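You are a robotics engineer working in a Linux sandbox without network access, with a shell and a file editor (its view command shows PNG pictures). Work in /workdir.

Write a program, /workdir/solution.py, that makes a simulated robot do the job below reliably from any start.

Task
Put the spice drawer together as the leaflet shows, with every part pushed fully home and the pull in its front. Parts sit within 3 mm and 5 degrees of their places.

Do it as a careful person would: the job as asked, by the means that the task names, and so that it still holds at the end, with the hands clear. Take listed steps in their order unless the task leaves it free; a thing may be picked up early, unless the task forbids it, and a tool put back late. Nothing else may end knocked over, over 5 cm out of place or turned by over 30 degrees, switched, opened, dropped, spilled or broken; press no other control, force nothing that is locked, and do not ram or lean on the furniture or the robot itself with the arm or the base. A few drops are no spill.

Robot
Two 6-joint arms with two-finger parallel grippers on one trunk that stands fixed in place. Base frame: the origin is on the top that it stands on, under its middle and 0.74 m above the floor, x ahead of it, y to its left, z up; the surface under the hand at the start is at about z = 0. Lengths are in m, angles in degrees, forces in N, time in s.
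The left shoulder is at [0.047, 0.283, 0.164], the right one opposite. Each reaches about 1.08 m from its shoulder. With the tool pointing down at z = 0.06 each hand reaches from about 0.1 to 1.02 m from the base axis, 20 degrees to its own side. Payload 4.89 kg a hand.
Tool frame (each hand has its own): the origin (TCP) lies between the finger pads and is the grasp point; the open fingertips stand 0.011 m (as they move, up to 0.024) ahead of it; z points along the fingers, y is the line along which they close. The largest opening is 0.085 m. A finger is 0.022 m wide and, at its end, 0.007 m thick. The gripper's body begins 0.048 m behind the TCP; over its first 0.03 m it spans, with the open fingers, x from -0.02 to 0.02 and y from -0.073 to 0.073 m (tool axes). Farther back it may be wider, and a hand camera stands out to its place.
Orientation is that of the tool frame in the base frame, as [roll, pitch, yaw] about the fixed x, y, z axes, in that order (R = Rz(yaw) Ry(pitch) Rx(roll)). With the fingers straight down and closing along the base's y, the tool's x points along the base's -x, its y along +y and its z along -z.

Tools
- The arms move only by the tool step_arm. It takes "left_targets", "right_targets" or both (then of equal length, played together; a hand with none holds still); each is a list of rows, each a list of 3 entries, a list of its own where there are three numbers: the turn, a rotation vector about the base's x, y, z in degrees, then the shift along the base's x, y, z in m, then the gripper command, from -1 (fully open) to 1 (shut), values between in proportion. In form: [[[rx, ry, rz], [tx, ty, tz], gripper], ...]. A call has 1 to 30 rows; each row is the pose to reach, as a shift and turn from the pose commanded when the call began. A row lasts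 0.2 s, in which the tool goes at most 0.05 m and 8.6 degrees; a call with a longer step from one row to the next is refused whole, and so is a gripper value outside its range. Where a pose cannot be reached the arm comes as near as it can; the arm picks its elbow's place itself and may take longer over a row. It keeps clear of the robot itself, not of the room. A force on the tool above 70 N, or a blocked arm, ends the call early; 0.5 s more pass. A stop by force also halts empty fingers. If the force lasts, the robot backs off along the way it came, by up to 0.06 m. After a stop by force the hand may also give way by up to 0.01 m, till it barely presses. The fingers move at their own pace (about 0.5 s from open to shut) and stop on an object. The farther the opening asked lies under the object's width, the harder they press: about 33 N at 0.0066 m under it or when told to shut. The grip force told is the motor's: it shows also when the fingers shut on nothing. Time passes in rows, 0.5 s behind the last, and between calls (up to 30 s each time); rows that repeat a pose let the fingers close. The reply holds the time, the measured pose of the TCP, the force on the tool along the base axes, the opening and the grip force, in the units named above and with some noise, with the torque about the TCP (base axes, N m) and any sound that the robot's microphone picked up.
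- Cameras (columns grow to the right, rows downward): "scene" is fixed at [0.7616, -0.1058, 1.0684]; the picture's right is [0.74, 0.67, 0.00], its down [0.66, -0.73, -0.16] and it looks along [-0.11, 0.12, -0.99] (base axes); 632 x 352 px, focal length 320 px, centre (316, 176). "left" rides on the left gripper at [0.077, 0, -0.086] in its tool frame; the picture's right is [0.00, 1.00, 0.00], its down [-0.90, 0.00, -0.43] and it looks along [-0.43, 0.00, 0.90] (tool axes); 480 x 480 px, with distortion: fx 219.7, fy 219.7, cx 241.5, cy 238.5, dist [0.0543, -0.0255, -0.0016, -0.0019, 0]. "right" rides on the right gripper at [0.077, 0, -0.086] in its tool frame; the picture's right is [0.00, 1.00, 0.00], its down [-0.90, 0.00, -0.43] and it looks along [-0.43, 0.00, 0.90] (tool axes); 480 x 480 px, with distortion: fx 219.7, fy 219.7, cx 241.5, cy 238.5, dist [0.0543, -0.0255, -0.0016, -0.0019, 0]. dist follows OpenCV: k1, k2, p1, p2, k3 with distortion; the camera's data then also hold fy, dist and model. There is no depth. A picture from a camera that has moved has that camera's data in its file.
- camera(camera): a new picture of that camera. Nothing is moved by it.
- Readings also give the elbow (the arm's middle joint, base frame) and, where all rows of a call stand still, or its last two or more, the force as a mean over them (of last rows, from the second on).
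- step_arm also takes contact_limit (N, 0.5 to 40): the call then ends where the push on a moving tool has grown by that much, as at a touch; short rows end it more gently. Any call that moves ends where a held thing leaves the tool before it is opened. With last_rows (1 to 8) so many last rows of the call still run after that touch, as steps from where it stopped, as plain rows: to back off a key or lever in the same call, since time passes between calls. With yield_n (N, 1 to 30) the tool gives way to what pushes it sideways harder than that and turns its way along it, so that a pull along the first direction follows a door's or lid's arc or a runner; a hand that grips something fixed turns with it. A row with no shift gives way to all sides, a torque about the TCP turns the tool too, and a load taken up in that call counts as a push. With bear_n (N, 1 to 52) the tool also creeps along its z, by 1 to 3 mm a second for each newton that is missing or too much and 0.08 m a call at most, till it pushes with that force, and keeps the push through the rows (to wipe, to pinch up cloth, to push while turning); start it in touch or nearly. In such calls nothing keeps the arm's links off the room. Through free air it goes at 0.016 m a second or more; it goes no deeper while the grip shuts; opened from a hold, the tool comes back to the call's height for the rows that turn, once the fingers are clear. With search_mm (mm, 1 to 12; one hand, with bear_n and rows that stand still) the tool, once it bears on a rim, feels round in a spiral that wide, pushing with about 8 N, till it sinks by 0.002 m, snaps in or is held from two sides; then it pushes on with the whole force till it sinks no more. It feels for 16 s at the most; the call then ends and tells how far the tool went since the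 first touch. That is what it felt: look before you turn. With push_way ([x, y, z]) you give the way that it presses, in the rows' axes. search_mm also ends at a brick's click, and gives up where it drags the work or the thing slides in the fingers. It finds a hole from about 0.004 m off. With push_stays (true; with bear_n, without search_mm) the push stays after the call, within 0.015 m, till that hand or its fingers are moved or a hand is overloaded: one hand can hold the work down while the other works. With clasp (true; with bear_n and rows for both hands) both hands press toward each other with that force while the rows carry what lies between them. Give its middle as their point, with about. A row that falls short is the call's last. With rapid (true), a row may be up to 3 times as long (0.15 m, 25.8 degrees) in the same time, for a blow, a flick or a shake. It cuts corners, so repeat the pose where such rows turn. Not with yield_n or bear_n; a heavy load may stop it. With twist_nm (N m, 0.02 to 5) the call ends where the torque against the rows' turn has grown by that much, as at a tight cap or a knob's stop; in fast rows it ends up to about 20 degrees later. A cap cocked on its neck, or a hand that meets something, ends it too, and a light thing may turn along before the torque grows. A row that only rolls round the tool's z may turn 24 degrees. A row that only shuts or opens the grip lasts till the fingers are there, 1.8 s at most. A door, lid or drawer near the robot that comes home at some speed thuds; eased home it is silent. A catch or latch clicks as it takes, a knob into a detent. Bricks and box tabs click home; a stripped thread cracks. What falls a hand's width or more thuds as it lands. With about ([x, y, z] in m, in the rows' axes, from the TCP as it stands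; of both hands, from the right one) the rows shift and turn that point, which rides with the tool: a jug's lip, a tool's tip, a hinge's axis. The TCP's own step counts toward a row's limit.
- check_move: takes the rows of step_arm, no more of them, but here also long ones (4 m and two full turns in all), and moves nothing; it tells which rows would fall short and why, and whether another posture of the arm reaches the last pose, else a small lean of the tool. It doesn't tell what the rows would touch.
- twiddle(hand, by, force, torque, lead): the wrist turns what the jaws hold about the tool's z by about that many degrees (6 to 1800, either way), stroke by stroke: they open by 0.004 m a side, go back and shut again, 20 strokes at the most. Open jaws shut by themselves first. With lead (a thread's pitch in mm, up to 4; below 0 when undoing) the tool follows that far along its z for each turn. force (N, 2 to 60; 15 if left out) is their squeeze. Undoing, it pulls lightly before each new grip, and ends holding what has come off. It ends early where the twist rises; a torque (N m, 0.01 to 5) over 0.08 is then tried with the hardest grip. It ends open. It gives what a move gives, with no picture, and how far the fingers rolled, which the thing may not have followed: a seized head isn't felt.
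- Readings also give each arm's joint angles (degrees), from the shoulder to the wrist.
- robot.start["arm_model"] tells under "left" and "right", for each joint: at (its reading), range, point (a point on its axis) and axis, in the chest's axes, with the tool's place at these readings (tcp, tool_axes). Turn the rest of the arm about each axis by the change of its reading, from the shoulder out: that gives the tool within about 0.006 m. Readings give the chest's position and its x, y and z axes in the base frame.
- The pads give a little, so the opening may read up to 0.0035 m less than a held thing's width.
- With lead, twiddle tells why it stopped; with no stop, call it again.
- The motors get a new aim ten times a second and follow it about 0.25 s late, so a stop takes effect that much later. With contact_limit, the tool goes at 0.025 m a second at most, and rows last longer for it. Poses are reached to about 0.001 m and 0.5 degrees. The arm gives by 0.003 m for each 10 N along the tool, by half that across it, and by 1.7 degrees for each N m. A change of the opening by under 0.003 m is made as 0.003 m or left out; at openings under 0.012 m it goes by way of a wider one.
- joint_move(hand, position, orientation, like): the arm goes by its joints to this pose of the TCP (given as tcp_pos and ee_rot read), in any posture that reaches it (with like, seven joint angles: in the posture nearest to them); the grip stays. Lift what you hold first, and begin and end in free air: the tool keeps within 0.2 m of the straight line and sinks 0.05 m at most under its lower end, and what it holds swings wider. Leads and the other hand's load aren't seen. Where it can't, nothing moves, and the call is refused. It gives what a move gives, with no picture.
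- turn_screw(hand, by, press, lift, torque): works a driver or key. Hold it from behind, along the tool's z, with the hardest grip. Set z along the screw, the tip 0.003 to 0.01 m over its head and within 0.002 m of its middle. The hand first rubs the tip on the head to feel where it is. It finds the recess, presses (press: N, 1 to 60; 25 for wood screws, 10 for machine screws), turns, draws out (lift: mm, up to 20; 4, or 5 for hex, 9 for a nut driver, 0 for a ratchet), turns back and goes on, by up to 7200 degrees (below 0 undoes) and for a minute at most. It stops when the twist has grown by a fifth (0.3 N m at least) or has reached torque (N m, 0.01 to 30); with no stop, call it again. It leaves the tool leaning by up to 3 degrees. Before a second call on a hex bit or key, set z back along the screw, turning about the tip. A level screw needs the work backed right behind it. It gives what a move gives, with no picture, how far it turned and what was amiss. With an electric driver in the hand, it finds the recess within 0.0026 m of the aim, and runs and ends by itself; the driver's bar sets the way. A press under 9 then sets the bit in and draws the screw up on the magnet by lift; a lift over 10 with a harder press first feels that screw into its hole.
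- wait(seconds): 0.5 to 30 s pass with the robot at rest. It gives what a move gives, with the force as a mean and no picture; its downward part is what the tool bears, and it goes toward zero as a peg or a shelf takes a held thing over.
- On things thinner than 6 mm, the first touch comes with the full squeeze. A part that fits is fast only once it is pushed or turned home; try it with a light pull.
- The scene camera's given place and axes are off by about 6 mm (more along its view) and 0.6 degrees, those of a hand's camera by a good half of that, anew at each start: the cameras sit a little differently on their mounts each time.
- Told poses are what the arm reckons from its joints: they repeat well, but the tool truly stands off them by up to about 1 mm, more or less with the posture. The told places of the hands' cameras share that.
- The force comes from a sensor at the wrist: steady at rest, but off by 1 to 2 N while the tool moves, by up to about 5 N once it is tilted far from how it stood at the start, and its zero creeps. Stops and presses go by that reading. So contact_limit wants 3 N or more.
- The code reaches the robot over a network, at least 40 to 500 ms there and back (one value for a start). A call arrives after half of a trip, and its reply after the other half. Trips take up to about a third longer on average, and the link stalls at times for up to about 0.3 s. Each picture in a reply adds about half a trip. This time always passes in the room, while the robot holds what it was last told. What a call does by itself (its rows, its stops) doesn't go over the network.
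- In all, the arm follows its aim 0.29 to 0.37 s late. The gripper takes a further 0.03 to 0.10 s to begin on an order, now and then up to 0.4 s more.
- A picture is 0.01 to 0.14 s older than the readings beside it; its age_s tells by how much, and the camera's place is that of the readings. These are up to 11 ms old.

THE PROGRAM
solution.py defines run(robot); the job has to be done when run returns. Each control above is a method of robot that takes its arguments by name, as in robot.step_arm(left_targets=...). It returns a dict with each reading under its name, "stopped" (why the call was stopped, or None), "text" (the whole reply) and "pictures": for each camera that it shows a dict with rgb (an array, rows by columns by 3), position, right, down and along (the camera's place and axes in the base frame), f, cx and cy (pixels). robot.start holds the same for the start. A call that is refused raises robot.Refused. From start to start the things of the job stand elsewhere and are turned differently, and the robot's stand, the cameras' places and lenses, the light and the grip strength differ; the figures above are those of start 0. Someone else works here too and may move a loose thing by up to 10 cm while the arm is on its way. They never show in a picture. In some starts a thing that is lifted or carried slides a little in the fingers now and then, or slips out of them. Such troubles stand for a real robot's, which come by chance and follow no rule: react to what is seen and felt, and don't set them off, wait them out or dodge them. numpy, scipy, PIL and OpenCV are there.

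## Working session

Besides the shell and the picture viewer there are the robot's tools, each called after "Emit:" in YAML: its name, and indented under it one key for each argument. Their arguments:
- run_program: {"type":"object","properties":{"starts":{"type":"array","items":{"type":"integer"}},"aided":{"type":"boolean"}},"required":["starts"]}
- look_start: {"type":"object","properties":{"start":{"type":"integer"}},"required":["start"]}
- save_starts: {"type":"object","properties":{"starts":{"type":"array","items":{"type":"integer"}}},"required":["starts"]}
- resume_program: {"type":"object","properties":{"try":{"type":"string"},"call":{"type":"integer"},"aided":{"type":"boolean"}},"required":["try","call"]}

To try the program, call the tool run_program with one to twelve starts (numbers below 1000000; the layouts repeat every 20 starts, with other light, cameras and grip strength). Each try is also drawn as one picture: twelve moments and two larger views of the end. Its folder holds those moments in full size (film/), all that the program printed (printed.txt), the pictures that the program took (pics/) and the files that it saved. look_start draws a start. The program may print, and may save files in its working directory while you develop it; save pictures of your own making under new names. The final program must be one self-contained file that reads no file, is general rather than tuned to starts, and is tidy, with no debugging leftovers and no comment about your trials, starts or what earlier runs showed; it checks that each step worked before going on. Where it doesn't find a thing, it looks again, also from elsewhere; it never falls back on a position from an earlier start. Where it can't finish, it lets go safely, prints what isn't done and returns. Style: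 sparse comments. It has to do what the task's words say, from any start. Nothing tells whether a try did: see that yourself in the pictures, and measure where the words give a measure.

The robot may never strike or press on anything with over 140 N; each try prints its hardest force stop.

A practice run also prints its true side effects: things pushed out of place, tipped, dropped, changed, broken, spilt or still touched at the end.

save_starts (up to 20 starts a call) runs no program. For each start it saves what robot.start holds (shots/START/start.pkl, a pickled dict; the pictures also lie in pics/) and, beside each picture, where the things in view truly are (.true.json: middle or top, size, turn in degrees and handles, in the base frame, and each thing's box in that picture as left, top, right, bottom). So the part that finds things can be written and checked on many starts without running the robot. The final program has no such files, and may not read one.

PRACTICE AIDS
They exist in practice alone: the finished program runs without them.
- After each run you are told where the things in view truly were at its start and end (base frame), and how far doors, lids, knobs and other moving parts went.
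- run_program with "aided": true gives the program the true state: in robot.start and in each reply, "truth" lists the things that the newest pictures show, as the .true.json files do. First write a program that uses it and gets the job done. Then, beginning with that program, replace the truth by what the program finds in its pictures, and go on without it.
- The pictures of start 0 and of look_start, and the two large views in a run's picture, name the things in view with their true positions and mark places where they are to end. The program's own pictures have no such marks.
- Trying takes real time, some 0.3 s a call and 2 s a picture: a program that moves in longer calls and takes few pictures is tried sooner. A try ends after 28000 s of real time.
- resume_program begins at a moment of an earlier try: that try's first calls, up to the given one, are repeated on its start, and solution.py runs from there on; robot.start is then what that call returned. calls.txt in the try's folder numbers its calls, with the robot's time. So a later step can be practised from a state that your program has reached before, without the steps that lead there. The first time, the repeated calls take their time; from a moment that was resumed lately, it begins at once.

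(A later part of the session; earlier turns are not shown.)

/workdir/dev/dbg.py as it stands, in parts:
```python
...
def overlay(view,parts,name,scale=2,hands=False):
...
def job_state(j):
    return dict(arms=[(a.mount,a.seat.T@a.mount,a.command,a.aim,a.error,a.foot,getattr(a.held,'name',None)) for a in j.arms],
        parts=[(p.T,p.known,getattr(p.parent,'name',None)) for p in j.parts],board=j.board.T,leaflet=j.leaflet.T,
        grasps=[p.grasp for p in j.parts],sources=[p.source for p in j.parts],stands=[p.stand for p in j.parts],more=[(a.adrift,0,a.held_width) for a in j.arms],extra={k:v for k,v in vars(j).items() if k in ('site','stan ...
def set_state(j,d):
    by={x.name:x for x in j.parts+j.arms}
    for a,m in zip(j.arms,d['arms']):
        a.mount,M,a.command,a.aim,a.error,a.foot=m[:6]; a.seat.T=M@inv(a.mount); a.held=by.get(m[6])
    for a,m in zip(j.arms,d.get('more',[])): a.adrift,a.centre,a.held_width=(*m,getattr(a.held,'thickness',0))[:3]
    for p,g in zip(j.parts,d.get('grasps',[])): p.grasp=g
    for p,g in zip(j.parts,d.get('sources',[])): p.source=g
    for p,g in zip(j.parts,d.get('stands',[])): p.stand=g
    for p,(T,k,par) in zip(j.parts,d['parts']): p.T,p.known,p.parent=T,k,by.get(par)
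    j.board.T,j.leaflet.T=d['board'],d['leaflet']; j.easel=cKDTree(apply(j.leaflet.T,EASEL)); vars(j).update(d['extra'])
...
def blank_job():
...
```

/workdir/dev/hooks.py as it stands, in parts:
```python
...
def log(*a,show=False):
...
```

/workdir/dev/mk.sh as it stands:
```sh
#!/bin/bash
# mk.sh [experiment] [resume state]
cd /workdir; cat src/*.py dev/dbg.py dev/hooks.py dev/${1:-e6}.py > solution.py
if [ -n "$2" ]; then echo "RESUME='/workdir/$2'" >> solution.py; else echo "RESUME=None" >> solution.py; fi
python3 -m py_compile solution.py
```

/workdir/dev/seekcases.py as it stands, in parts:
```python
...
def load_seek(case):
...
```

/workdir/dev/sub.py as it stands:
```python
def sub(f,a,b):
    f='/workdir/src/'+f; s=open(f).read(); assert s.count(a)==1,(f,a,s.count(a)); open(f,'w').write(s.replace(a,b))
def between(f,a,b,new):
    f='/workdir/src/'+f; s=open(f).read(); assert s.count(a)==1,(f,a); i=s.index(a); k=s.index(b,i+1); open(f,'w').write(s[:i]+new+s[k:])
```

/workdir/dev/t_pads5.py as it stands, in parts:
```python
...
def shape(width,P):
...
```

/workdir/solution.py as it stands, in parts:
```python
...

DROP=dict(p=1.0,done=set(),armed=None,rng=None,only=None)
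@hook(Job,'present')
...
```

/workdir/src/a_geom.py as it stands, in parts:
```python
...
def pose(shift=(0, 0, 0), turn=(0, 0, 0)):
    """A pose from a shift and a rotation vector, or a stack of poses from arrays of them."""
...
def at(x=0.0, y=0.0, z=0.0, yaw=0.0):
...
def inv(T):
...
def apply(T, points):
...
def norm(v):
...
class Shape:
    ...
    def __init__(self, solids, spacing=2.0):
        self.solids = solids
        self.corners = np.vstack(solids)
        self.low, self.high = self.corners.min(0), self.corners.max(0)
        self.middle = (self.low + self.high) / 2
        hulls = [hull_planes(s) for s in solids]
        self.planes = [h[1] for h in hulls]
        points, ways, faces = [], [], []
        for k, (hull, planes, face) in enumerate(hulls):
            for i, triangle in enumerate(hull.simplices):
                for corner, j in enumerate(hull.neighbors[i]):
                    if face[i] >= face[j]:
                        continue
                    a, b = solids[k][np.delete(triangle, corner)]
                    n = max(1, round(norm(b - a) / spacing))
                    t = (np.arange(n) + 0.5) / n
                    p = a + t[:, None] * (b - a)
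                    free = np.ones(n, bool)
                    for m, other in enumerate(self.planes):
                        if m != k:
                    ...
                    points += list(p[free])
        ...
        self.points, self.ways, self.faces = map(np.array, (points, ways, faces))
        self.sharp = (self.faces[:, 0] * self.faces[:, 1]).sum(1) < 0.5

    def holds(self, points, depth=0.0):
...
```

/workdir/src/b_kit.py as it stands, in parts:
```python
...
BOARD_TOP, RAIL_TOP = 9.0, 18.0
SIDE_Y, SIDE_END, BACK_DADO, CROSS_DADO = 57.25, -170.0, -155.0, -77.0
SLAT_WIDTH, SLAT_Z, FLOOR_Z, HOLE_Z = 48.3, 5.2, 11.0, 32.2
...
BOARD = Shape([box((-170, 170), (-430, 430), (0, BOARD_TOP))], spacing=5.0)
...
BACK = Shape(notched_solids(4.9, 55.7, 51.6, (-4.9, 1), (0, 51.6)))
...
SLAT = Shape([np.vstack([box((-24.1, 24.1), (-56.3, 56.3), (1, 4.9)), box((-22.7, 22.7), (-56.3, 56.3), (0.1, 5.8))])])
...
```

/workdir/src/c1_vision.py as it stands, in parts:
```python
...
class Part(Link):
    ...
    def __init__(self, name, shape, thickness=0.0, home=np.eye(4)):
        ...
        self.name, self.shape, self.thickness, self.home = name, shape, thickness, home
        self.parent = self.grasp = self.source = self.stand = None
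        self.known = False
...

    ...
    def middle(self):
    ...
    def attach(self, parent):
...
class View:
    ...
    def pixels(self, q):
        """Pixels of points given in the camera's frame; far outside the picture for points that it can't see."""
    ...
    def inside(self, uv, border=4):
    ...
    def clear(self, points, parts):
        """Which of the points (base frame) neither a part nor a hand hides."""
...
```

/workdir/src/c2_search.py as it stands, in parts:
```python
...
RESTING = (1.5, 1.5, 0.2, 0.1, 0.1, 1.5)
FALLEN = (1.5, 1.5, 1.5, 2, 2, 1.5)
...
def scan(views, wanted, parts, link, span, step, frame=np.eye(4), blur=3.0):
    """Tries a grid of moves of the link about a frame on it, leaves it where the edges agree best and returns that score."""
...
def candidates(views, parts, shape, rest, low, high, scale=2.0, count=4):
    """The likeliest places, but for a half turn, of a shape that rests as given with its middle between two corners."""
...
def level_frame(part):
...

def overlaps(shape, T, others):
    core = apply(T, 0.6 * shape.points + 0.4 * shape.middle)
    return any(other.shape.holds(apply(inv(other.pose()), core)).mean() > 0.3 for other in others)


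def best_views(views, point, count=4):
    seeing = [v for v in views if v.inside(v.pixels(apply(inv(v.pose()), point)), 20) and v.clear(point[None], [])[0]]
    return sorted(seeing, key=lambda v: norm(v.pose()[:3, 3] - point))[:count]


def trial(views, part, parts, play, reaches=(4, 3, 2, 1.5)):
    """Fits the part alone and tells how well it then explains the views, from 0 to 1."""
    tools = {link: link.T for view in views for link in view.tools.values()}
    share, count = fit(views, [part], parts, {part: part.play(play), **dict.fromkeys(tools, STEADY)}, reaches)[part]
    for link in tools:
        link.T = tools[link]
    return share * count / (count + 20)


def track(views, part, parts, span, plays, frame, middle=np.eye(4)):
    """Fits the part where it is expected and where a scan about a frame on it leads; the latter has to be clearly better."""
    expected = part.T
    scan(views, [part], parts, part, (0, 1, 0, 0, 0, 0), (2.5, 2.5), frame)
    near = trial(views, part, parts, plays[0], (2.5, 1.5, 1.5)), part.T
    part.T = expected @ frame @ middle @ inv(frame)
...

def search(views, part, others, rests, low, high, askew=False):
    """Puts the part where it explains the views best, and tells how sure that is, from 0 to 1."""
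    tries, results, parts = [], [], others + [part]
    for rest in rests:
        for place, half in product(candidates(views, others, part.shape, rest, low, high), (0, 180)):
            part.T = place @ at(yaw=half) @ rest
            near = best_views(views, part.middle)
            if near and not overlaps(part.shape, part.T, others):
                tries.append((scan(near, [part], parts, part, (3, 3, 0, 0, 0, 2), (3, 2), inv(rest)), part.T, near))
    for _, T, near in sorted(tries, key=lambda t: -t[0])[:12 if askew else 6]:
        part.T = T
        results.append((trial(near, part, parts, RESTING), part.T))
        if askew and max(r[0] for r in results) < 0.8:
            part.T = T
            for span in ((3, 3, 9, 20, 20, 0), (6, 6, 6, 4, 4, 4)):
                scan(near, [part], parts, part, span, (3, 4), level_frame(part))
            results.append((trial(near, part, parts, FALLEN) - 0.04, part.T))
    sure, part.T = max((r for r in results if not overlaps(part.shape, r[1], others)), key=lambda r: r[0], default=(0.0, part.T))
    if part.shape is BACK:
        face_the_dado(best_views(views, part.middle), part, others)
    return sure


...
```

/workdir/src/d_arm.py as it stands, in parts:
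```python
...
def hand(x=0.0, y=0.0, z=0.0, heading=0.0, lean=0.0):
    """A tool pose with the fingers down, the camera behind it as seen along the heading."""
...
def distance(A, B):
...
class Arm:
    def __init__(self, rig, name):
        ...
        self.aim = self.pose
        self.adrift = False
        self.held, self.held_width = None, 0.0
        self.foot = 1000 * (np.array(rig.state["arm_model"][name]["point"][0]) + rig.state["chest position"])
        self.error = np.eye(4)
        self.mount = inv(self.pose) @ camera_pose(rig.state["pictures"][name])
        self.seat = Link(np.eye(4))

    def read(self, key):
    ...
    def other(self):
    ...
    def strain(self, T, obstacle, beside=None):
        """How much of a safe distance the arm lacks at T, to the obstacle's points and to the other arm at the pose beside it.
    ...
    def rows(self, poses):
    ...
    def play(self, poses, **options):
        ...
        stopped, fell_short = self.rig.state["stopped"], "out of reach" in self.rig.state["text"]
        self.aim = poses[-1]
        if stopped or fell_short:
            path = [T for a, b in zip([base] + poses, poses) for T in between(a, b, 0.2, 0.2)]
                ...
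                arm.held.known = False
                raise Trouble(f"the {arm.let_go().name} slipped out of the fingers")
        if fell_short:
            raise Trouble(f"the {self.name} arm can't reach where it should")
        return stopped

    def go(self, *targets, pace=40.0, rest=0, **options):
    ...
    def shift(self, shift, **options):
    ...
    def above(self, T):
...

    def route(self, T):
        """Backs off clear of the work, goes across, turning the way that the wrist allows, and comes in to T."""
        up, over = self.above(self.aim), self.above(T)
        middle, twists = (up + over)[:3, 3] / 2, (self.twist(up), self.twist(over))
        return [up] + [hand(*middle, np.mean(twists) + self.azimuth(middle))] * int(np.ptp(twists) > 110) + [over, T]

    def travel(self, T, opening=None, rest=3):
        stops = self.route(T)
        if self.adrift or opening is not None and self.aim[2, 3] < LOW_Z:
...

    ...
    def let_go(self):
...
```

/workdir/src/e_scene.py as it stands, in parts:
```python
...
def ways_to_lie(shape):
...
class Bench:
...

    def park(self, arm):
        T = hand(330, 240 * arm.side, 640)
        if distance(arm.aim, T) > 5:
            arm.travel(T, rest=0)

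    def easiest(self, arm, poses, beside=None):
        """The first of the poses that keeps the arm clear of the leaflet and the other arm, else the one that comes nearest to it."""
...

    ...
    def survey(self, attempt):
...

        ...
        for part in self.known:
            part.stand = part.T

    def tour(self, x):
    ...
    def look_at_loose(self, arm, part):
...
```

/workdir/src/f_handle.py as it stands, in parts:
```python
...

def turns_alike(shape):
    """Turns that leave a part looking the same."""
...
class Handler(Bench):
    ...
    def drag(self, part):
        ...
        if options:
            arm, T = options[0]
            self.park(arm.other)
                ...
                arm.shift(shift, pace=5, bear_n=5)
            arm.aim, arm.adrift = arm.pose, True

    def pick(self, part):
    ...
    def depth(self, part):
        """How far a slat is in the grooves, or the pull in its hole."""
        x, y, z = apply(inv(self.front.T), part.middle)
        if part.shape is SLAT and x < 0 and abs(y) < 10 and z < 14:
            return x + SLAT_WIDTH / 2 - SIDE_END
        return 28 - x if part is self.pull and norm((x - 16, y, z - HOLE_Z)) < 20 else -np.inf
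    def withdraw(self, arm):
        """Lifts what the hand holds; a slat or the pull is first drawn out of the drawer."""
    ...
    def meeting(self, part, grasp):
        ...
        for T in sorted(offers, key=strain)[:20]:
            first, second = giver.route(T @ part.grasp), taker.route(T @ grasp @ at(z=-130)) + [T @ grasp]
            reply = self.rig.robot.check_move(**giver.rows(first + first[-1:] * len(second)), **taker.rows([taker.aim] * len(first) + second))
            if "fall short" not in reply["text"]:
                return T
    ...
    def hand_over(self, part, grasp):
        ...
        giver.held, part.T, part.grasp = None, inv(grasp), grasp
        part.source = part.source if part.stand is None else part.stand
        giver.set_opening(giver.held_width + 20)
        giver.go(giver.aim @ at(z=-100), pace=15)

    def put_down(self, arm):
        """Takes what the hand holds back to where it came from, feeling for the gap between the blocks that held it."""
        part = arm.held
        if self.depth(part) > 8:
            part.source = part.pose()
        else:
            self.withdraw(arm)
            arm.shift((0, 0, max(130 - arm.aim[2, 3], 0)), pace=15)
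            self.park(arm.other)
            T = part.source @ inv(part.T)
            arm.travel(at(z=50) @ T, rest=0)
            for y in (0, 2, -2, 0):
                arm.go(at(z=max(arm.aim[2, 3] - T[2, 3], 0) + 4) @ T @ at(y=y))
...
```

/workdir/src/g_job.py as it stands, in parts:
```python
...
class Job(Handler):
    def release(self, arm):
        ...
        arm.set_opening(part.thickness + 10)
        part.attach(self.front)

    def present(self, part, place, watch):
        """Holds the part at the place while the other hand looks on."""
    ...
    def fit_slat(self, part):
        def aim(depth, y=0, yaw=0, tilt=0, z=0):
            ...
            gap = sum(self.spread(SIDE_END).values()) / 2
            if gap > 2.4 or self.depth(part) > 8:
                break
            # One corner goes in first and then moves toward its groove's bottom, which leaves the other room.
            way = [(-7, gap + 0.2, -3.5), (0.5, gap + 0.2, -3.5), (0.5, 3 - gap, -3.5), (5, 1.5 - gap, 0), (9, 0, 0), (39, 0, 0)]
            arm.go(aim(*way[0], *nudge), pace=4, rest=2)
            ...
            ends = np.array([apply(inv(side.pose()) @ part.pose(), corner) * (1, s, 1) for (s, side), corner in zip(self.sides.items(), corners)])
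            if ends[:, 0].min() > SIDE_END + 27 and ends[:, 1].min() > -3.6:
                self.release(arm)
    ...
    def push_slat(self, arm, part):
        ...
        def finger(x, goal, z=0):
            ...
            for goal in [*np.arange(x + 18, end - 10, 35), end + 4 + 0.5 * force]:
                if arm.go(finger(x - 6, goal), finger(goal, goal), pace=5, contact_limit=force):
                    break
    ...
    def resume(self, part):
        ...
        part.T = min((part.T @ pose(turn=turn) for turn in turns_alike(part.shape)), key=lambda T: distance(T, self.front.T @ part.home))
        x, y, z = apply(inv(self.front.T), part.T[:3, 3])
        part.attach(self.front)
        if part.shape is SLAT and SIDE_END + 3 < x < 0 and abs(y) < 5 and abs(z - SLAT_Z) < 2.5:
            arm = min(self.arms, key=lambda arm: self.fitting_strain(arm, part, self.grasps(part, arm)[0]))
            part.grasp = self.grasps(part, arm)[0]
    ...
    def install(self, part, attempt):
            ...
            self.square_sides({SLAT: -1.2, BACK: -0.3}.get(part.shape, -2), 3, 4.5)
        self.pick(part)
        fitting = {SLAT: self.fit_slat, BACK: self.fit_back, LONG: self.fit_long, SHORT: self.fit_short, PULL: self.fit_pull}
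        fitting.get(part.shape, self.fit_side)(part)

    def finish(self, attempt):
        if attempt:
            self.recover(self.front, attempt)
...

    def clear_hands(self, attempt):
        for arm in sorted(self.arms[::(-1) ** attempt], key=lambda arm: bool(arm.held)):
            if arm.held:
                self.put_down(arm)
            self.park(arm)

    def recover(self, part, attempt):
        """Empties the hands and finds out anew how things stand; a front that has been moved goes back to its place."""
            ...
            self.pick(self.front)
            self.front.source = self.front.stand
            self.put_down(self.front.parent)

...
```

```bash
cd /workdir; cat > /tmp/p.py <<'EOF'
exec(open('/workdir/dev/sub.py').read())
sub('a_geom.py',"""        self.sharp = (self""","""        self.core = 0.6 * self.points + 0.4 * self.middle
        self.sharp = (self""")
sub('c1_vision.py',"self.parent = self.grasp = self.source = self.stand = None","self.parent = self.grasp = self.source = self.stand = self.tint = None")
between('c2_search.py',"def overlaps(","def best_views",'''def overlaps(shape, T, others):
    return any(other.shape.holds(apply(inv(other.pose()) @ T, shape.core)).mean() > 0.3 for other in others)


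def tints(views, part, others):
    """The colour ratios of the pixels that the part should fill; not a number where another part is in front."""
    core, found = apply(part.pose(), part.shape.core), []
    for view in views:
        uv = view.pixels(apply(inv(view.pose()), core))
        seen = view.inside(uv) & view.clear(core, [])
        u, v = np.round(uv[seen]).astype(int).T
        found.append(np.where(view.clear(core[seen], others)[:, None], np.diff(np.log(view.rgb[v, u] + 10.0)), np.nan))
    return np.vstack(found)


def likeness(views, part, others):
    """A factor that marks a pose down where the part's own colour does not show."""
    if part.tint is None:
        return 1.0
    alike = norm(tints(views, part, others) - part.tint) < 0.2
    return min(0.6 + 0.8 * alike.sum() / (len(alike) + 1), 1.0)


''')
between('c2_search.py',"def search(","    if part.shape is BACK",'''def search(views, part, others, rests, low, high, askew=False):
    """Puts the part where it explains the views best, and tells how sure that is, from 0 to 1."""
    tries, results, parts = [], [], others + [part]
    for rest in rests:
        for place, half in product(candidates(views, others, part.shape, rest, low, high), (0, 180)):
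            part.T = place @ at(yaw=half) @ rest
            near = best_views(views, part.middle)
            if near and not overlaps(part.shape, part.T, others):
                score = scan(near, [part], parts, part, (3, 3, 0, 0, 0, 2), (3, 2), inv(rest))
                tries.append((score * likeness(near, part, others), part.T, near))
    for _, T, near in sorted(tries, key=lambda t: -t[0])[:12 if askew else 6]:
        part.T = T
        results.append((trial(near, part, parts, RESTING) * likeness(near, part, others), part.T))
        if askew and max(r[0] for r in results) < 0.8:
            part.T = T
            for span in ((3, 3, 9, 20, 20, 0), (6, 6, 6, 4, 4, 4)):
                scan(near, [part], parts, part, span, (3, 4), level_frame(part))
            results.append((trial(near, part, parts, FALLEN) * likeness(near, part, others) - 0.04, part.T))
    sure, part.T = max((r for r in results if not overlaps(part.shape, r[1], others)), key=lambda r: r[0], default=(0.0, part.T))
''')
sub('e_scene.py',"""            part.stand = part.T
""","""            part.stand, part.tint = part.T, np.median(tints(best_views(views, part.middle), part, []), 0)
""")
EOF
python3 /tmp/p.py
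cat > dev/t_seek.py <<'EOF'
exec(open('/workdir/dev/seekcases.py').read().split("if __name__")[0])
from multiprocessing import Pool
C=pickle.load(open('/workdir/dev/seekcases.pkl','rb'))
def learn(case,j):
    """tints as the survey would have learned them"""
    r=case[0]; vs=sorted(glob.glob(r+'/v[0-9]*.pkl')); ss=sorted(glob.glob(r+'/s[0-9]*.pkl'))
    if not ss or int(ss[0][-7:-4])>30:
        r=[q for q in sorted(glob.glob('/workdir/runs/*_'+r.split('_')[-1])) if glob.glob(q+'/s02*.pkl')][0]; vs=sorted(glob.glob(r+'/v[0-9]*.pkl')); ss=sorted(glob.glob(r+'/s[0-9]*.pkl'))
    k=blank_job(); d=pickle.load(open(ss[0],'rb')); set_state(k,d); views=[]
    for f in vs[:8]:
        e,pics=pickle.load(open(f,'rb'))
        if e['state']['clock']>d['state']['clock']+0.5: break
        k.rig.state=e['state']; views+=k.rig.views([a for a in k.arms if a.name==list(pics)[0]][0],pictures=pics)
    for p,q in zip(j.parts,k.parts): p.tint=np.median(tints(best_views(views,q.middle),q,[]),0)
def one(i):
    j,views,part=load_seek(C[i]); part.known=False; part.attach(None); learn(C[i],j)
    corners = apply(j.board.T, BOARD.corners)[:, :2]
    for p in j.loose:
        near = best_views(views, p.middle)
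        if p.known and near:
            scan(near, [p], j.known, p, (6, 6, 0, 0, 0, 4), (3, 2), level_frame(p)); p.known = trial(near, p, j.known, RESTING) > 0.55
    t=time.time()
    others = [o for o in j.known + [j.board] if o.parent is not part]
    rests = [at(z=z) @ rest for z in (BOARD_TOP, RAIL_TOP + 2, 0, 61) for rest in ways_to_lie(part.shape)]
    s=search(views, part, others, rests, corners.min(0) - 100, corners.max(0) + 100, askew=True)
    near=best_views(views,part.middle); ims=[]
    out='%d %s %.2f (was %.2f) %s moved %.0f tilt %.0f alike %.2f %.0fs'%(i,part.name,s,C[i][4],part.middle.round(),norm(part.middle-C[i][5]),np.degrees(np.arccos(part.T[2,2])),(norm(tints(near,part,others)-part.tint)<0.2).mean(),time.time()-t)
    for v in near:
        overlay(v,j.known+[part],'/tmp/ov%d'%i,3); im=cv2.imread('/tmp/ov%d.jpg'%i); c=(3*v.pixels(apply(inv(v.pose()),part.middle))).astype(int)
        im=cv2.copyMakeBorder(im,240,240,240,240,0); ims.append(im[c[1]:c[1]+480,c[0]:c[0]+480])
    cv2.imwrite('/workdir/v/seek%d.jpg'%i,np.hstack(ims)); return out
if __name__=='__main__':
    with Pool(2) as P:
        for o in P.imap(one,list(map(int,sys.argv[1:])) or range(len(C))): print(o,flush=True)
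EOF
OMP_NUM_THREADS=1 timeout 570 python3 dev/t_seek.py $(seq 39 47) 50 $(seq 0 2) $(seq 6 38)
```

```text
39 first slat 0.81 (was 0.81) [ 398. -208.   21.] moved 0 tilt 10 alike 1.00 10s
40 first slat 0.81 (was 0.82) [ 369. -195.   19.] moved 140 tilt 9 alike 1.00 12s
41 first slat 0.78 (was 0.81) [ 369. -195.   19.] moved 328 tilt 10 alike 1.00 26s
42 first slat 0.69 (was 0.79) [ 369. -196.   19.] moved 153 tilt 7 alike 1.00 31s
43 first slat 0.78 (was 0.60) [ 369. -195.   20.] moved 151 tilt 10 alike 1.00 28s
44 first slat 0.78 (was 0.78) [ 369. -195.   19.] moved 0 tilt 9 alike 1.00 29s
45 second slat 0.77 (was 0.80) [ 458. -209.   19.] moved 248 tilt 10 alike 1.00 30s
46 second slat 0.76 (was 0.76) [ 458. -209.   19.] moved 0 tilt 10 alike 1.00 31s
47 second slat 0.83 (was 0.83) [369.  45.  15.] moved 0 tilt 5 alike 0.89 20s
50 second slat 0.61 (was 0.73) [475.  52.  14.] moved 330 tilt 8 alike 0.33 27s
0 short divider 0.93 (was 0.93) [599. 309.  12.] moved 0 tilt 90 alike 0.91 32s
1 right side 0.80 (was 0.88) [473. 233.  14.] moved 2 tilt 90 alike 0.96 42smultiprocessing.pool.RemoteTraceback: 
"""
Traceback (most recent call last):
  File "/workdir/dev/t_seek.py", line 16, in one
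    j,views,part=load_seek(C[i]); part.known=False; part.attach(None); learn(C[i],j)
                                                                       ~~~~~^^^^^^^^
  File "/workdir/dev/t_seek.py", line 14, in learn
    for p,q in zip(j.parts,k.parts): p.tint=np.median(tints(best_views(views,q.middle),q,[]),0)
                                                      ~~~~~^^^^^^^^^^^^^^^^^^^^^^^^^^^^^^^^^
  File "/workdir/src/c2_search.py", line 106, in tints
    return np.vstack(found)
           ~~~~~~~~~^^^^^^^
ValueError: need at least one array to concatenate
"""

The above exception was the direct cause of the following exception:

Traceback (most recent call last):
  File "/workdir/dev/t_seek.py", line 34, in <module>
    for o in P.imap(one,list(map(int,sys.argv[1:])) or range(len(C))): print(o,flush=True)
             ~~~~~~^^^^^^^^^^^^^^^^^^^^^^^^^^^^^^^^^^^^^^^^^^^^^^^^^^
ValueError: need at least one array to concatenate
```

```bash
cd /workdir; cat > /tmp/p.py <<'EOF'
exec(open('/workdir/dev/sub.py').read())
sub('c2_search.py',"core, found = apply(part.pose(), part.shape.core), []","core, found = apply(part.pose(), part.shape.core), [np.zeros((0, 2))]")
EOF
python3 /tmp/p.py; OMP_NUM_THREADS=1 timeout 570 python3 dev/t_seek.py $(seq 6 32) $(seq 34 38)
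```

```text
6 long divider 0.87 (was 0.87) [512. 254.  27.] moved 0 tilt 0 alike 0.84 32s
7 short divider 0.88 (was 0.88) [560. 336.  27.] moved 0 tilt 0 alike 0.95 28s
8 right side 0.90 (was 0.91) [523. 181.  35.] moved 0 tilt 0 alike 1.00 36s
9 left side 0.89 (was 0.89) [524. -91.  35.] moved 0 tilt 0 alike 1.00 34s
10 first slat 0.87 (was 0.87) [ 519. -214.   21.] moved 0 tilt 10 alike 1.00 8s
11 right side 0.90 (was 0.91) [524. 175.  35.] moved 0 tilt 0 alike 0.98 36s
12 left side 0.84 (was 0.84) [522. -87.  35.] moved 0 tilt 0 alike 0.99 36s
13 first slat 0.83 (was 0.83) [458. -73.  15.] moved 0 tilt 5 alike 1.00 8s
14 front 0.88 (was 0.88) [577.  46.  38.] moved 0 tilt 0 alike 0.99 29s
15 right side 0.89 (was 0.90) [525. 117.  35.] moved 0 tilt 0 alike 1.00 36s
16 left side 0.88 (was 0.88) [ 524. -113.   14.] moved 0 tilt 90 alike 1.00 38s
17 first slat 0.77 (was 0.76) [ 495. -188.   16.] moved 0 tilt 6 alike 1.00 24s
18 second slat 0.76 (was 0.78) [ 433. -178.   14.] moved 234 tilt 4 alike 1.00 30s
19 third slat 0.79 (was 0.82) [ 433. -179.   14.] moved 202 tilt 6 alike 1.00 33s
20 third slat 0.78 (was 0.78) [ 433. -178.   14.] moved 0 tilt 6 alike 1.00 36s
21 third slat 0.87 (was 0.87) [413. -58.  12.] moved 0 tilt 0 alike 0.96 7s
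22 back 0.91 (was 0.92) [451. 163.  35.] moved 0 tilt 0 alike 0.98 30s
23 long divider 0.84 (was 0.84) [527. 195.  12.] moved 0 tilt 90 alike 0.95 35s
24 short divider 0.92 (was 0.91) [566. 103.  12.] moved 0 tilt 90 alike 0.90 30s
25 right side 0.93 (was 0.93) [523. 165.  35.] moved 0 tilt 0 alike 1.00 39s
26 left side 0.89 (was 0.89) [523. -70.  35.] moved 0 tilt 0 alike 1.00 39s
27 first slat 0.82 (was 0.81) [415. -27.  12.] moved 0 tilt 0 alike 0.93 6s
28 second slat 0.84 (was 0.87) [405.  44.  12.] moved 0 tilt 0 alike 0.92 6s
29 third slat 0.83 (was 0.82) [429. -89.  12.] moved 0 tilt 0 alike 1.00 7s
30 back 0.91 (was 0.91) [439. 116.  35.] moved 0 tilt 0 alike 0.87 29s
31 long divider 0.94 (was 0.94) [511. 154.  12.] moved 0 tilt 90 alike 0.91 33s
32 long divider 0.93 (was 0.93) [513. 142.  12.] moved 0 tilt 90 alike 0.68 33s
34 right side 0.85 (was 0.85) [348.  41.  14.] moved 0 tilt 90 alike 0.52 70s
35 left side 0.79 (was 0.79) [ 504. -106.   17.] moved 0 tilt 91 alike 0.69 105s
36 left side 0.77 (was 0.77) [541. -49.  14.] moved 0 tilt 91 alike 0.54 94s
37 right side 0.85 (was 0.85) [475. 136.  14.] moved 0 tilt 90 alike 0.92 39s
```

```bash
cd /workdir; cat > /tmp/p.py <<'EOF'
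exec(open('/workdir/dev/sub.py').read())
# deadlock
sub('d_arm.py',"        self.adrift = False\n        self.held,","        self.adrift = self.blocked = False\n        self.held,")
sub('d_arm.py',"""        self.aim = poses[-1]
""","""        self.aim, self.blocked = poses[-1], fell_short
""")
between('d_arm.py',"    def route(self, T):","        middle, twists",'''    def route(self, start, T):
        """Backs off clear of the work, goes across, turning the way that the wrist allows, and comes in to T."""
        up, over = self.above(start), self.above(T)
''')
sub('d_arm.py',"stops = self.route(T)","stops = self.route(self.aim, T)")
sub('d_arm.py',"""        self.error = np.eye(4)
""","""        self.error, self.parking = np.eye(4), hand(330, 240 * self.side, 640)
""")
between('e_scene.py',"    def park(self, arm):","    def easiest",'''    def park(self, arm):
        if distance(arm.aim, arm.parking) > 5:
            arm.travel(arm.parking, rest=0)

''')
between('f_handle.py',"            first, second = giver.route",'            if "fall short"','''            comes = giver.route(giver.aim, T @ part.grasp)
            takes = taker.route(taker.aim, T @ grasp @ at(z=-130)) + [T @ grasp]
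            leaves = [comes[-1] @ at(z=-100)] + giver.route(comes[-1] @ at(z=-100), giver.parking)
            reply = self.rig.robot.check_move(**giver.rows(comes + comes[-1:] * len(takes) + leaves),
                                              **taker.rows([taker.aim] * len(comes) + takes + takes[-1:] * len(leaves)))
''')
sub('f_handle.py',"        part.source = part.source if part.stand is None else part.stand\n","")
between('g_job.py',"    def clear_hands(self, attempt):","            if arm.held:",'''    def clear_hands(self, attempt):
        for arm in self.arms[::(-1) ** attempt]:
            if arm.blocked:
                arm.blocked = False
                self.park(arm.other)
        for arm in sorted(self.arms[::(-1) ** attempt], key=lambda arm: bool(arm.held)):
''')
# put down
between('f_handle.py',"    def put_down(self, arm):","            for y in (0, 2",'''    def put_down(self, arm):
        """Takes what the hand holds back to its stand, feeling for the gap between the blocks, or else to where it came from."""
        part, T = arm.held, arm.error @ arm.pose
        if self.depth(part) < ENGAGED:
            self.withdraw(arm)
            arm.shift((0, 0, max(130 - arm.aim[2, 3], 0)), pace=15)
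            self.park(arm.other)
            places = [place @ pose(turn=turn) for place in (part.stand, part.source) if place is not None for turn in turns_alike(part.shape)]
            T = min(places @ inv(part.T), key=lambda T: max(arm.strain(T, self.easel), 15))
            arm.travel(at(z=50) @ T, rest=0)
''')
sub('f_handle.py',"""        arm.let_go()
        part.T = part.source
""","""        place = T @ part.T
        arm.let_go().T = place
""")
sub('f_handle.py',"def turns_alike(shape):","ENGAGED = 8.0\n\n\ndef turns_alike(shape):")
sub('g_job.py',"            self.front.source = self.front.stand\n","")
sub('g_job.py',"""        self.pick(part)
        fitting""","""        self.pick(part)
        if part.shape is SLAT and part.source[2, 2] < 0.9995:
            # A slat that lay askew is not held level enough for the grooves.
            self.put_down(part.parent)
            self.pick(part)
        fitting""")
# jam
sub('g_job.py',"if gap > 2.4 or self.depth(part) > 8:","if gap > 2.4 or self.depth(part) > ENGAGED:")
sub('g_job.py',"ends[:, 0].min() > SIDE_END + 27","ends[:, 0].min() > SIDE_END + 14")
sub('g_job.py',"""                if arm.go(finger(x - 6, goal), finger(goal, goal), pace=5, contact_limit=force):""",
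"""                sag = 2.5 * (x < SIDE_END + 3)
                if arm.go(finger(x - 6, goal, -sag), finger(goal, goal), pace=5, contact_limit=force):""")
sub('g_job.py',"""        x, y, z = apply(inv(self.front.T), part.T[:3, 3])
        part.attach(self.front)
        if part.shape is SLAT and SIDE_END + 3 < x < 0 and abs(y) < 5 and abs(z - SLAT_Z) < 2.5:
""","""        part.attach(self.front)
        if part.shape is SLAT and self.depth(part) > ENGAGED and part.T[2, 2] > 0.98 and abs(part.T[2, 3] - SLAT_Z) < 3:
""")
# drag
between('f_handle.py',"            arm, T = options[0]","            arm.aim, arm.adrift",'''            arm, touch = options[0][0], inv(part.T) @ options[0][1]
            self.park(arm.other)
            arm.travel(at(z=55) @ part.T @ touch, 0)
            self.look_at_loose(arm, part)
            T, part.known = part.T @ touch, False
            if arm.go(at(z=10) @ T, at(z=-np.ptp(points[:, 2])) @ T, pace=3, contact_limit=4):
                arm.shift(shift, pace=5, bear_n=5, contact_limit=20)
''')
sub('../dev/dbg.py',"stands=[p.stand for p in j.parts],","stands=[p.stand for p in j.parts],tints=[p.tint for p in j.parts],")
sub('../dev/dbg.py',"    for p,(T,k,par) in","    for p,g in zip(j.parts,d.get('tints',[])): p.tint=g\n    for p,(T,k,par) in")
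EOF
python3 /tmp/p.py; grep -n "route(" src/*.py dev/*.py | cut -c1-140; sed -n '/def put_down/,$p' src/f_handle.py; cat dev/e6.py; grep -rn "bear_n" runs/041_start102/calls.txt | tail -3 | cut -c1-300
```

```text
src/d_arm.py:164:    def route(self, start, T):
src/d_arm.py:171:        stops = self.route(self.aim, T)
src/f_handle.py:159:            comes = giver.route(giver.aim, T @ part.grasp)
src/f_handle.py:160:            takes = taker.route(taker.aim, T @ grasp @ at(z=-130)) + [T @ grasp]
src/f_handle.py:161:            leaves = [comes[-1] @ at(z=-100)] + giver.route(comes[-1] @ at(z=-100), giver.parking)
dev/e10.py:11:        first=giver.route(T@part.grasp); second=taker.route(T@grasp@at(z=-130))+[T@grasp]
    def put_down(self, arm):
        """Takes what the hand holds back to its stand, feeling for the gap between the blocks, or else to where it came from."""
        part, T = arm.held, arm.error @ arm.pose
        if self.depth(part) < ENGAGED:
            self.withdraw(arm)
            arm.shift((0, 0, max(130 - arm.aim[2, 3], 0)), pace=15)
            self.park(arm.other)
            places = [place @ pose(turn=turn) for place in (part.stand, part.source) if place is not None for turn in turns_alike(part.shape)]
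            T = min(places @ inv(part.T), key=lambda T: max(arm.strain(T, self.easel), 15))
            arm.travel(at(z=50) @ T, rest=0)
            for y in (0, 2, -2, 0):
                arm.go(at(z=max(arm.aim[2, 3] - T[2, 3], 0) + 4) @ T @ at(y=y))
                arm.go(at(z=-1) @ T @ at(y=y), pace=4, rest=1, contact_limit=4)
                if arm.pose[2, 3] < T[2, 3] + 5:
                    break
        place = T @ part.T
        arm.let_go().T = place
        for gap in (3.5, 12):
            arm.set_opening(arm.held_width + gap)

def run(robot):
    j=make_job(robot,RESUME)
    try:
        if not RESUME: j.calibrate(); j.persist(j.survey); log('board',p6(j.board.T),'leaflet',p6(j.leaflet.T),[p6(a.seat.T) for a in j.arms])
        for p in j.parts[1:]:
            if p.parent is not j.front: j.persist(j.install,p)
        j.persist(j.finish)
        print('done',np.array(list(j.spread(BACK_DADO).values())))
    except Trouble: save(j,'s%03d'%CALLS[0]); j.rig.robot.camera(camera='scene')
    try: j.persist(j.clear_hands)
    except Trouble: pass
```

```bash
cd /workdir; cat > /tmp/p.py <<'EOF'
exec(open('/workdir/dev/sub.py').read())
sub('f_handle.py',"""        x, y, z = apply(inv(self.front.T), part.middle)
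        if part.shape is SLAT and x < 0 and abs(y) < 10 and z < 14:
""","""        T = inv(self.front.T) @ part.pose()
        x, y, z = apply(T, part.shape.middle)
        if part.shape is SLAT and x < 0 and abs(y) < 10 and z < 14 and abs(T[1, 1]) > 0.98:
""")
sub('g_job.py'," and part.T[2, 2] > 0.98 and abs(part.T[2, 3] - SLAT_Z) < 3:",":")
EOF
python3 /tmp/p.py; bash dev/mk.sh e12; sed -i "s/(39, 0, 0)\]/(17 if 'second' in part.name else 39, 0, 0)]/; s/only=None/only=('first slat','pull')/" solution.py; grep -c "17 if" solution.py
```

```text
1
```

Emit:
run_program:
  starts: [105,107,108,109]
  aided: true

```text
start 105: the program crashed; ended at 1087 s after 505 calls; force stops 0; side effects: drawer knob on the floor; picture: runs/043_start105/film.png
truly, at the start (base frame, m): left drawer side middle [0.471, -0.215, 0.035], turned 90.0 degrees; right drawer side middle [0.471, 0.105, 0.035], turned 90.0 degrees; cedar bottom slat middle [0.405, -0.355, 0.021], turned 93.0 degrees; cedar bottom slat middle [0.49, -0.355, 0.021], turned 88.0 degrees; cedar bottom slat middle [0.575, -0.355, 0.021], turned 92.0 degrees; ash drawer back middle [0.39, 0.235, 0.035], turned 90.0 degrees; long cherry divider middle [0.45, 0.245, 0.027], turned 90.0 degrees; short cherry divider middle [0.51, 0.235, 0.027], turned 90.0 degrees; turned beech pull middle [0.599, 0.201, 0.022], turned 90.0 degrees; walnut drawer front middle [0.564, -0.055, 0.038], turned 90.0 degrees; spice drawer kit board middle [0.5, -0.055, 0.011], turned 90.0 degrees; spice drawer leaflet middle [0.188, 0.008, 0.133], turned 87.0 degrees
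truly, at the end (base frame, m): left drawer side middle [0.498, -0.114, 0.035], turned 93.0 degrees; right drawer side middle [0.492, 0.0, 0.035], turned 93.0 degrees; cedar bottom slat middle [0.55, -0.054, 0.017], turned -87.0 degrees; cedar bottom slat middle [0.501, -0.056, 0.017], turned -87.0 degrees; cedar bottom slat middle [0.453, -0.059, 0.017], turned -87.0 degrees; ash drawer back middle [0.424, -0.06, 0.035], turned 93.0 degrees; long cherry divider middle [0.501, -0.056, 0.038], turned -177.0 degrees; short cherry divider middle [0.501, -0.056, 0.038], turned 93.0 degrees; turned beech pull middle [0.813, 0.039, -0.73], turned -140.0 degrees; walnut drawer front middle [0.583, -0.052, 0.038], turned 93.0 degrees; spice drawer kit board middle [0.5, -0.055, 0.011], turned 90.0 degrees; spice drawer leaflet middle [0.188, 0.008, 0.133], turned 87.0 degrees
  79   185 TROUBLE the first slat slipped out of the fingers
 181   430 TROUBLE the drawer is not as it was
 253   584 TROUBLE the drawer is not as it was
 487  1047 TROUBLE the pull slipped out of the fingers
Traceback (most recent call last):
  File "solution.py", line 1682, in run
    if p.parent is not j.front: j.persist(j.install,p)
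                                ~~~~~~~~~^^^^^^^^^^^^^
  File "solution.py", line 1541, in persist
    return step(*arguments, attempt)
  File "solution.py", line 1620, in <lambda>
    old=getattr(cls,name); setattr(cls,name,lambda self,*a,**k:f(old,self,*a,**k))
                                                               ~^^^^^^^^^^^^^^^^^
  File "solution.py", line 1659, in _
    save(j,'s%03d'%CALLS[0]); log('INSTALL',part.name,attempt); old(j,part,attempt)
                                                                ~~~^^^^^^^^^^^^^^^^
  File "solution.py", line 1487, in install
    self.recover(part, attempt)
    ~~~~~~~~~~~~^^^^^^^^^^^^^^^
  File "solution.py", line 1531, in recover
    self.seek(part)
    ~~~~~~~~~^^^^^^
  File "solution.py", line 980, in seek
    part.known = search(views, part, others, rests, corners.min(0) - 100, corners.max(0) + 100, askew=True) > 0.55
                 ~~~~~~^^^^^^^^^^^^^^^^^^^^^^^^^^^^^^^^^^^^^^^^^^^^^^^^^^^^^^^^^^^^^^^^^^^^^^^^^^^^^^^^^^^^
  File "solution.py", line 1651, in search
    r=_search(views,part,*a,**k); log('search',part.name,'%.2f'%r,p6(inv(JOB[0].board.T)@part.T),'mid',part.middle); return r
  File "solution.py", line 572, in search
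    for place, half in product(candidates(views, others, part.shape, rest, low, high), (0, 180)):
                               ~~~~~~~~~~^^^^^^^^^^^^^^^^^^^^^^^^^^^^^^^^^^^^^^^^^^^^
  File "solution.py", line 483, in candidates
    radius = int(norm(points[:, :2]).max() / scale) + 2
                 ~~~~~~~~~~~~~~~~~~~~~~~^^
ValueError: zero-size array to reduction operation maximum which has no identity

start 107: the program crashed; ended at 765 s after 315 calls; force stops 0; side effects: none; picture: runs/043_start107/film.png
truly, at the start (base frame, m): left drawer side middle [0.521, -0.115, 0.035], turned 90.0 degrees; right drawer side middle [0.521, 0.205, 0.035], turned 90.0 degrees; cedar bottom slat middle [0.455, -0.255, 0.021], turned 93.0 degrees; cedar bottom slat middle [0.54, -0.255, 0.021], turned 88.0 degrees; cedar bottom slat middle [0.625, -0.255, 0.021], turned 92.0 degrees; ash drawer back middle [0.44, 0.335, 0.035], turned 90.0 degrees; long cherry divider middle [0.5, 0.345, 0.027], turned 90.0 degrees; short cherry divider middle [0.56, 0.335, 0.027], turned 90.0 degrees; turned beech pull middle [0.649, 0.301, 0.022], turned 90.0 degrees; walnut drawer front middle [0.614, 0.045, 0.038], turned 90.0 degrees; spice drawer kit board middle [0.55, 0.045, 0.011], turned 90.0 degrees; spice drawer leaflet middle [0.235, 0.114, 0.133], turned 85.0 degrees
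truly, at the end (base frame, m): left drawer side middle [0.531, -0.012, 0.035], turned 90.0 degrees; right drawer side middle [0.532, 0.102, 0.035], turned 90.0 degrees; cedar bottom slat middle [0.49, 0.045, 0.017], turned 90.0 degrees; cedar bottom slat middle [0.586, 0.045, 0.017], turned 90.0 degrees; cedar bottom slat middle [0.538, 0.045, 0.017], turned 90.0 degrees; ash drawer back middle [0.46, 0.046, 0.035], turned 90.0 degrees; long cherry divider middle [0.538, 0.045, 0.038], turned 0.0 degrees; short cherry divider middle [0.538, 0.045, 0.038], turned -90.0 degrees; turned beech pull middle [0.593, 0.181, 0.019], turned 126.0 degrees; walnut drawer front middle [0.62, 0.045, 0.038], turned 90.0 degrees; spice drawer kit board middle [0.55, 0.045, 0.011], turned 90.0 degrees; spice drawer leaflet middle [0.235, 0.114, 0.133], turned 85.0 degrees
  73   181 TROUBLE the first slat slipped out of the fingers
 103   281 TROUBLE the fingers did not close on the first slat
 297   724 TROUBLE the pull slipped out of the fingers
Traceback (most recent call last):
  File "solution.py", line 1682, in run
    if p.parent is not j.front: j.persist(j.install,p)
                                ~~~~~~~~~^^^^^^^^^^^^^
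  File "solution.py", line 1541, in persist
    return step(*arguments, attempt)
  File "solution.py", line 1620, in <lambda>
    old=getattr(cls,name); setattr(cls,name,lambda self,*a,**k:f(old,self,*a,**k))
                                                               ~^^^^^^^^^^^^^^^^^
  File "solution.py", line 1659, in _
    save(j,'s%03d'%CALLS[0]); log('INSTALL',part.name,attempt); old(j,part,attempt)
                                                                ~~~^^^^^^^^^^^^^^^^
  File "solution.py", line 1487, in install
    self.recover(part, attempt)
    ~~~~~~~~~~~~^^^^^^^^^^^^^^^
  File "solution.py", line 1531, in recover
    self.seek(part)
    ~~~~~~~~~^^^^^^
  File "solution.py", line 980, in seek
    part.known = search(views, part, others, rests, corners.min(0) - 100, corners.max(0) + 100, askew=True) > 0.55
                 ~~~~~~^^^^^^^^^^^^^^^^^^^^^^^^^^^^^^^^^^^^^^^^^^^^^^^^^^^^^^^^^^^^^^^^^^^^^^^^^^^^^^^^^^^^
  File "solution.py", line 1651, in search
    r=_search(views,part,*a,**k); log('search',part.name,'%.2f'%r,p6(inv(JOB[0].board.T)@part.T),'mid',part.middle); return r
  File "solution.py", line 572, in search
    for place, half in product(candidates(views, others, part.shape, rest, low, high), (0, 180)):
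                               ~~~~~~~~~~^^^^^^^^^^^^^^^^^^^^^^^^^^^^^^^^^^^^^^^^^^^^
  File "solution.py", line 483, in candidates
    radius = int(norm(points[:, :2]).max() / scale) + 2
                 ~~~~~~~~~~~~~~~~~~~~~~~^^
ValueError: zero-size array to reduction operation maximum which has no identity

start 108: the program ran to its end; ended at 1586 s after 453 calls; force stops 0; side effects: none; picture: runs/043_start108/film.png
truly, at the start (base frame, m): left drawer side middle [0.521, -0.115, 0.035], turned 90.0 degrees; right drawer side middle [0.521, 0.205, 0.035], turned 90.0 degrees; cedar bottom slat middle [0.455, -0.255, 0.021], turned 93.0 degrees; cedar bottom slat middle [0.54, -0.255, 0.021], turned 88.0 degrees; cedar bottom slat middle [0.625, -0.255, 0.021], turned 92.0 degrees; ash drawer back middle [0.44, 0.335, 0.035], turned 90.0 degrees; long cherry divider middle [0.5, 0.345, 0.027], turned 90.0 degrees; short cherry divider middle [0.56, 0.335, 0.027], turned 90.0 degrees; turned beech pull middle [0.649, 0.301, 0.022], turned 90.0 degrees; walnut drawer front middle [0.614, 0.045, 0.038], turned 90.0 degrees; spice drawer kit board middle [0.55, 0.045, 0.011], turned 90.0 degrees
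truly, at the end (base frame, m): left drawer side middle [0.525, -0.011, 0.035], turned 90.0 degrees; right drawer side middle [0.526, 0.102, 0.035], turned 90.0 degrees; cedar bottom slat middle [0.455, -0.255, 0.021], turned 93.0 degrees; cedar bottom slat middle [0.44, -0.059, 0.041], turned 88.0 degrees; cedar bottom slat middle [0.625, -0.255, 0.021], turned 92.0 degrees; ash drawer back middle [0.44, 0.335, 0.035], turned 90.0 degrees; long cherry divider middle [0.5, 0.345, 0.027], turned 90.0 degrees; short cherry divider middle [0.56, 0.335, 0.027], turned 90.0 degrees; turned beech pull middle [0.649, 0.301, 0.022], turned 92.0 degrees
  73   178 TROUBLE the first slat slipped out of the fingers
 127   348 TROUBLE the first slat can't be found
 181   548 TROUBLE the first slat can't be found
 235   751 TROUBLE the first slat can't be found
 289   952 TROUBLE the first slat can't be found
 343  1150 TROUBLE the first slat can't be found
 397  1352 TROUBLE the first slat can't be found
 451  1552 TROUBLE the first slat can't be found

start 109: the program crashed; ended at 880 s after 437 calls; force stops 0; side effects: none; picture: runs/043_start109/film.png
truly, at the start (base frame, m): left drawer side middle [0.521, -0.115, 0.035], turned 90.0 degrees; right drawer side middle [0.521, 0.205, 0.035], turned 90.0 degrees; cedar bottom slat middle [0.455, -0.255, 0.021], turned 93.0 degrees; cedar bottom slat middle [0.54, -0.255, 0.021], turned 88.0 degrees; cedar bottom slat middle [0.625, -0.255, 0.021], turned 92.0 degrees; ash drawer back middle [0.44, 0.335, 0.035], turned 90.0 degrees; long cherry divider middle [0.5, 0.345, 0.027], turned 90.0 degrees; short cherry divider middle [0.56, 0.335, 0.027], turned 90.0 degrees; turned beech pull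 middle [0.649, 0.301, 0.022], turned 90.0 degrees; walnut drawer front middle [0.614, 0.045, 0.038], turned 90.0 degrees; spice drawer kit board middle [0.55, 0.045, 0.011], turned 90.0 degrees; spice drawer leaflet middle [0.217, 0.072, 0.133], turned 79.0 degrees
truly, at the end (base frame, m): left drawer side middle [0.533, -0.016, 0.035], turned 92.0 degrees; right drawer side middle [0.529, 0.098, 0.035], turned 92.0 degrees; cedar bottom slat middle [0.49, 0.039, 0.017], turned 92.0 degrees; cedar bottom slat middle [0.586, 0.043, 0.017], turned 92.0 degrees; cedar bottom slat middle [0.538, 0.041, 0.017], turned 92.0 degrees; ash drawer back middle [0.46, 0.038, 0.035], turned 92.0 degrees; long cherry divider middle [0.538, 0.041, 0.038], turned 2.0 degrees; short cherry divider middle [0.538, 0.041, 0.038], turned -88.0 degrees; turned beech pull middle [0.638, 0.107, 0.019], turned -93.0 degrees; walnut drawer front middle [0.619, 0.044, 0.038], turned 92.0 degrees; spice drawer kit board middle [0.55, 0.045, 0.011], turned 90.0 degrees; spice drawer leaflet middle [0.217, 0.072, 0.133], turned 79.0 degrees
  73   176 TROUBLE the first slat slipped out of the fingers
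 103   263 TROUBLE the fingers did not close on the first slat
 419   841 TROUBLE the pull slipped out of the fingers
Traceback (most recent call last):
  File "solution.py", line 1682, in run
    if p.parent is not j.front: j.persist(j.install,p)
                                ~~~~~~~~~^^^^^^^^^^^^^
  File "solution.py", line 1541, in persist
    return step(*arguments, attempt)
  File "solution.py", line 1620, in <lambda>
    old=getattr(cls,name); setattr(cls,name,lambda self,*a,**k:f(old,self,*a,**k))
                                                               ~^^^^^^^^^^^^^^^^^
  File "solution.py", line 1659, in _
    save(j,'s%03d'%CALLS[0]); log('INSTALL',part.name,attempt); old(j,part,attempt)
                                                                ~~~^^^^^^^^^^^^^^^^
  File "solution.py", line 1487, in install
    self.recover(part, attempt)
    ~~~~~~~~~~~~^^^^^^^^^^^^^^^
  File "solution.py", line 1531, in recover
    self.seek(part)
    ~~~~~~~~~^^^^^^
  File "solution.py", line 980, in seek
    part.known = search(views, part, others, rests, corners.min(0) - 100, corners.max(0) + 100, askew=True) > 0.55
                 ~~~~~~^^^^^^^^^^^^^^^^^^^^^^^^^^^^^^^^^^^^^^^^^^^^^^^^^^^^^^^^^^^^^^^^^^^^^^^^^^^^^^^^^^^^
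  File "solution.py", line 1651, in search
    r=_search(views,part,*a,**k); log('search',part.name,'%.2f'%r,p6(inv(JOB[0].board.T)@part.T),'mid',part.middle); return r
  File "solution.py", line 572, in search
    for place, half in product(candidates(views, others, part.shape, rest, low, high), (0, 180)):
                               ~~~~~~~~~~^^^^^^^^^^^^^^^^^^^^^^^^^^^^^^^^^^^^^^^^^^^^
  File "solution.py", line 483, in candidates
    radius = int(norm(points[:, :2]).max() / scale) + 2
                 ~~~~~~~~~~~~~~~~~~~~~~~^^
ValueError: zero-size array to reduction operation maximum which has no identity
```

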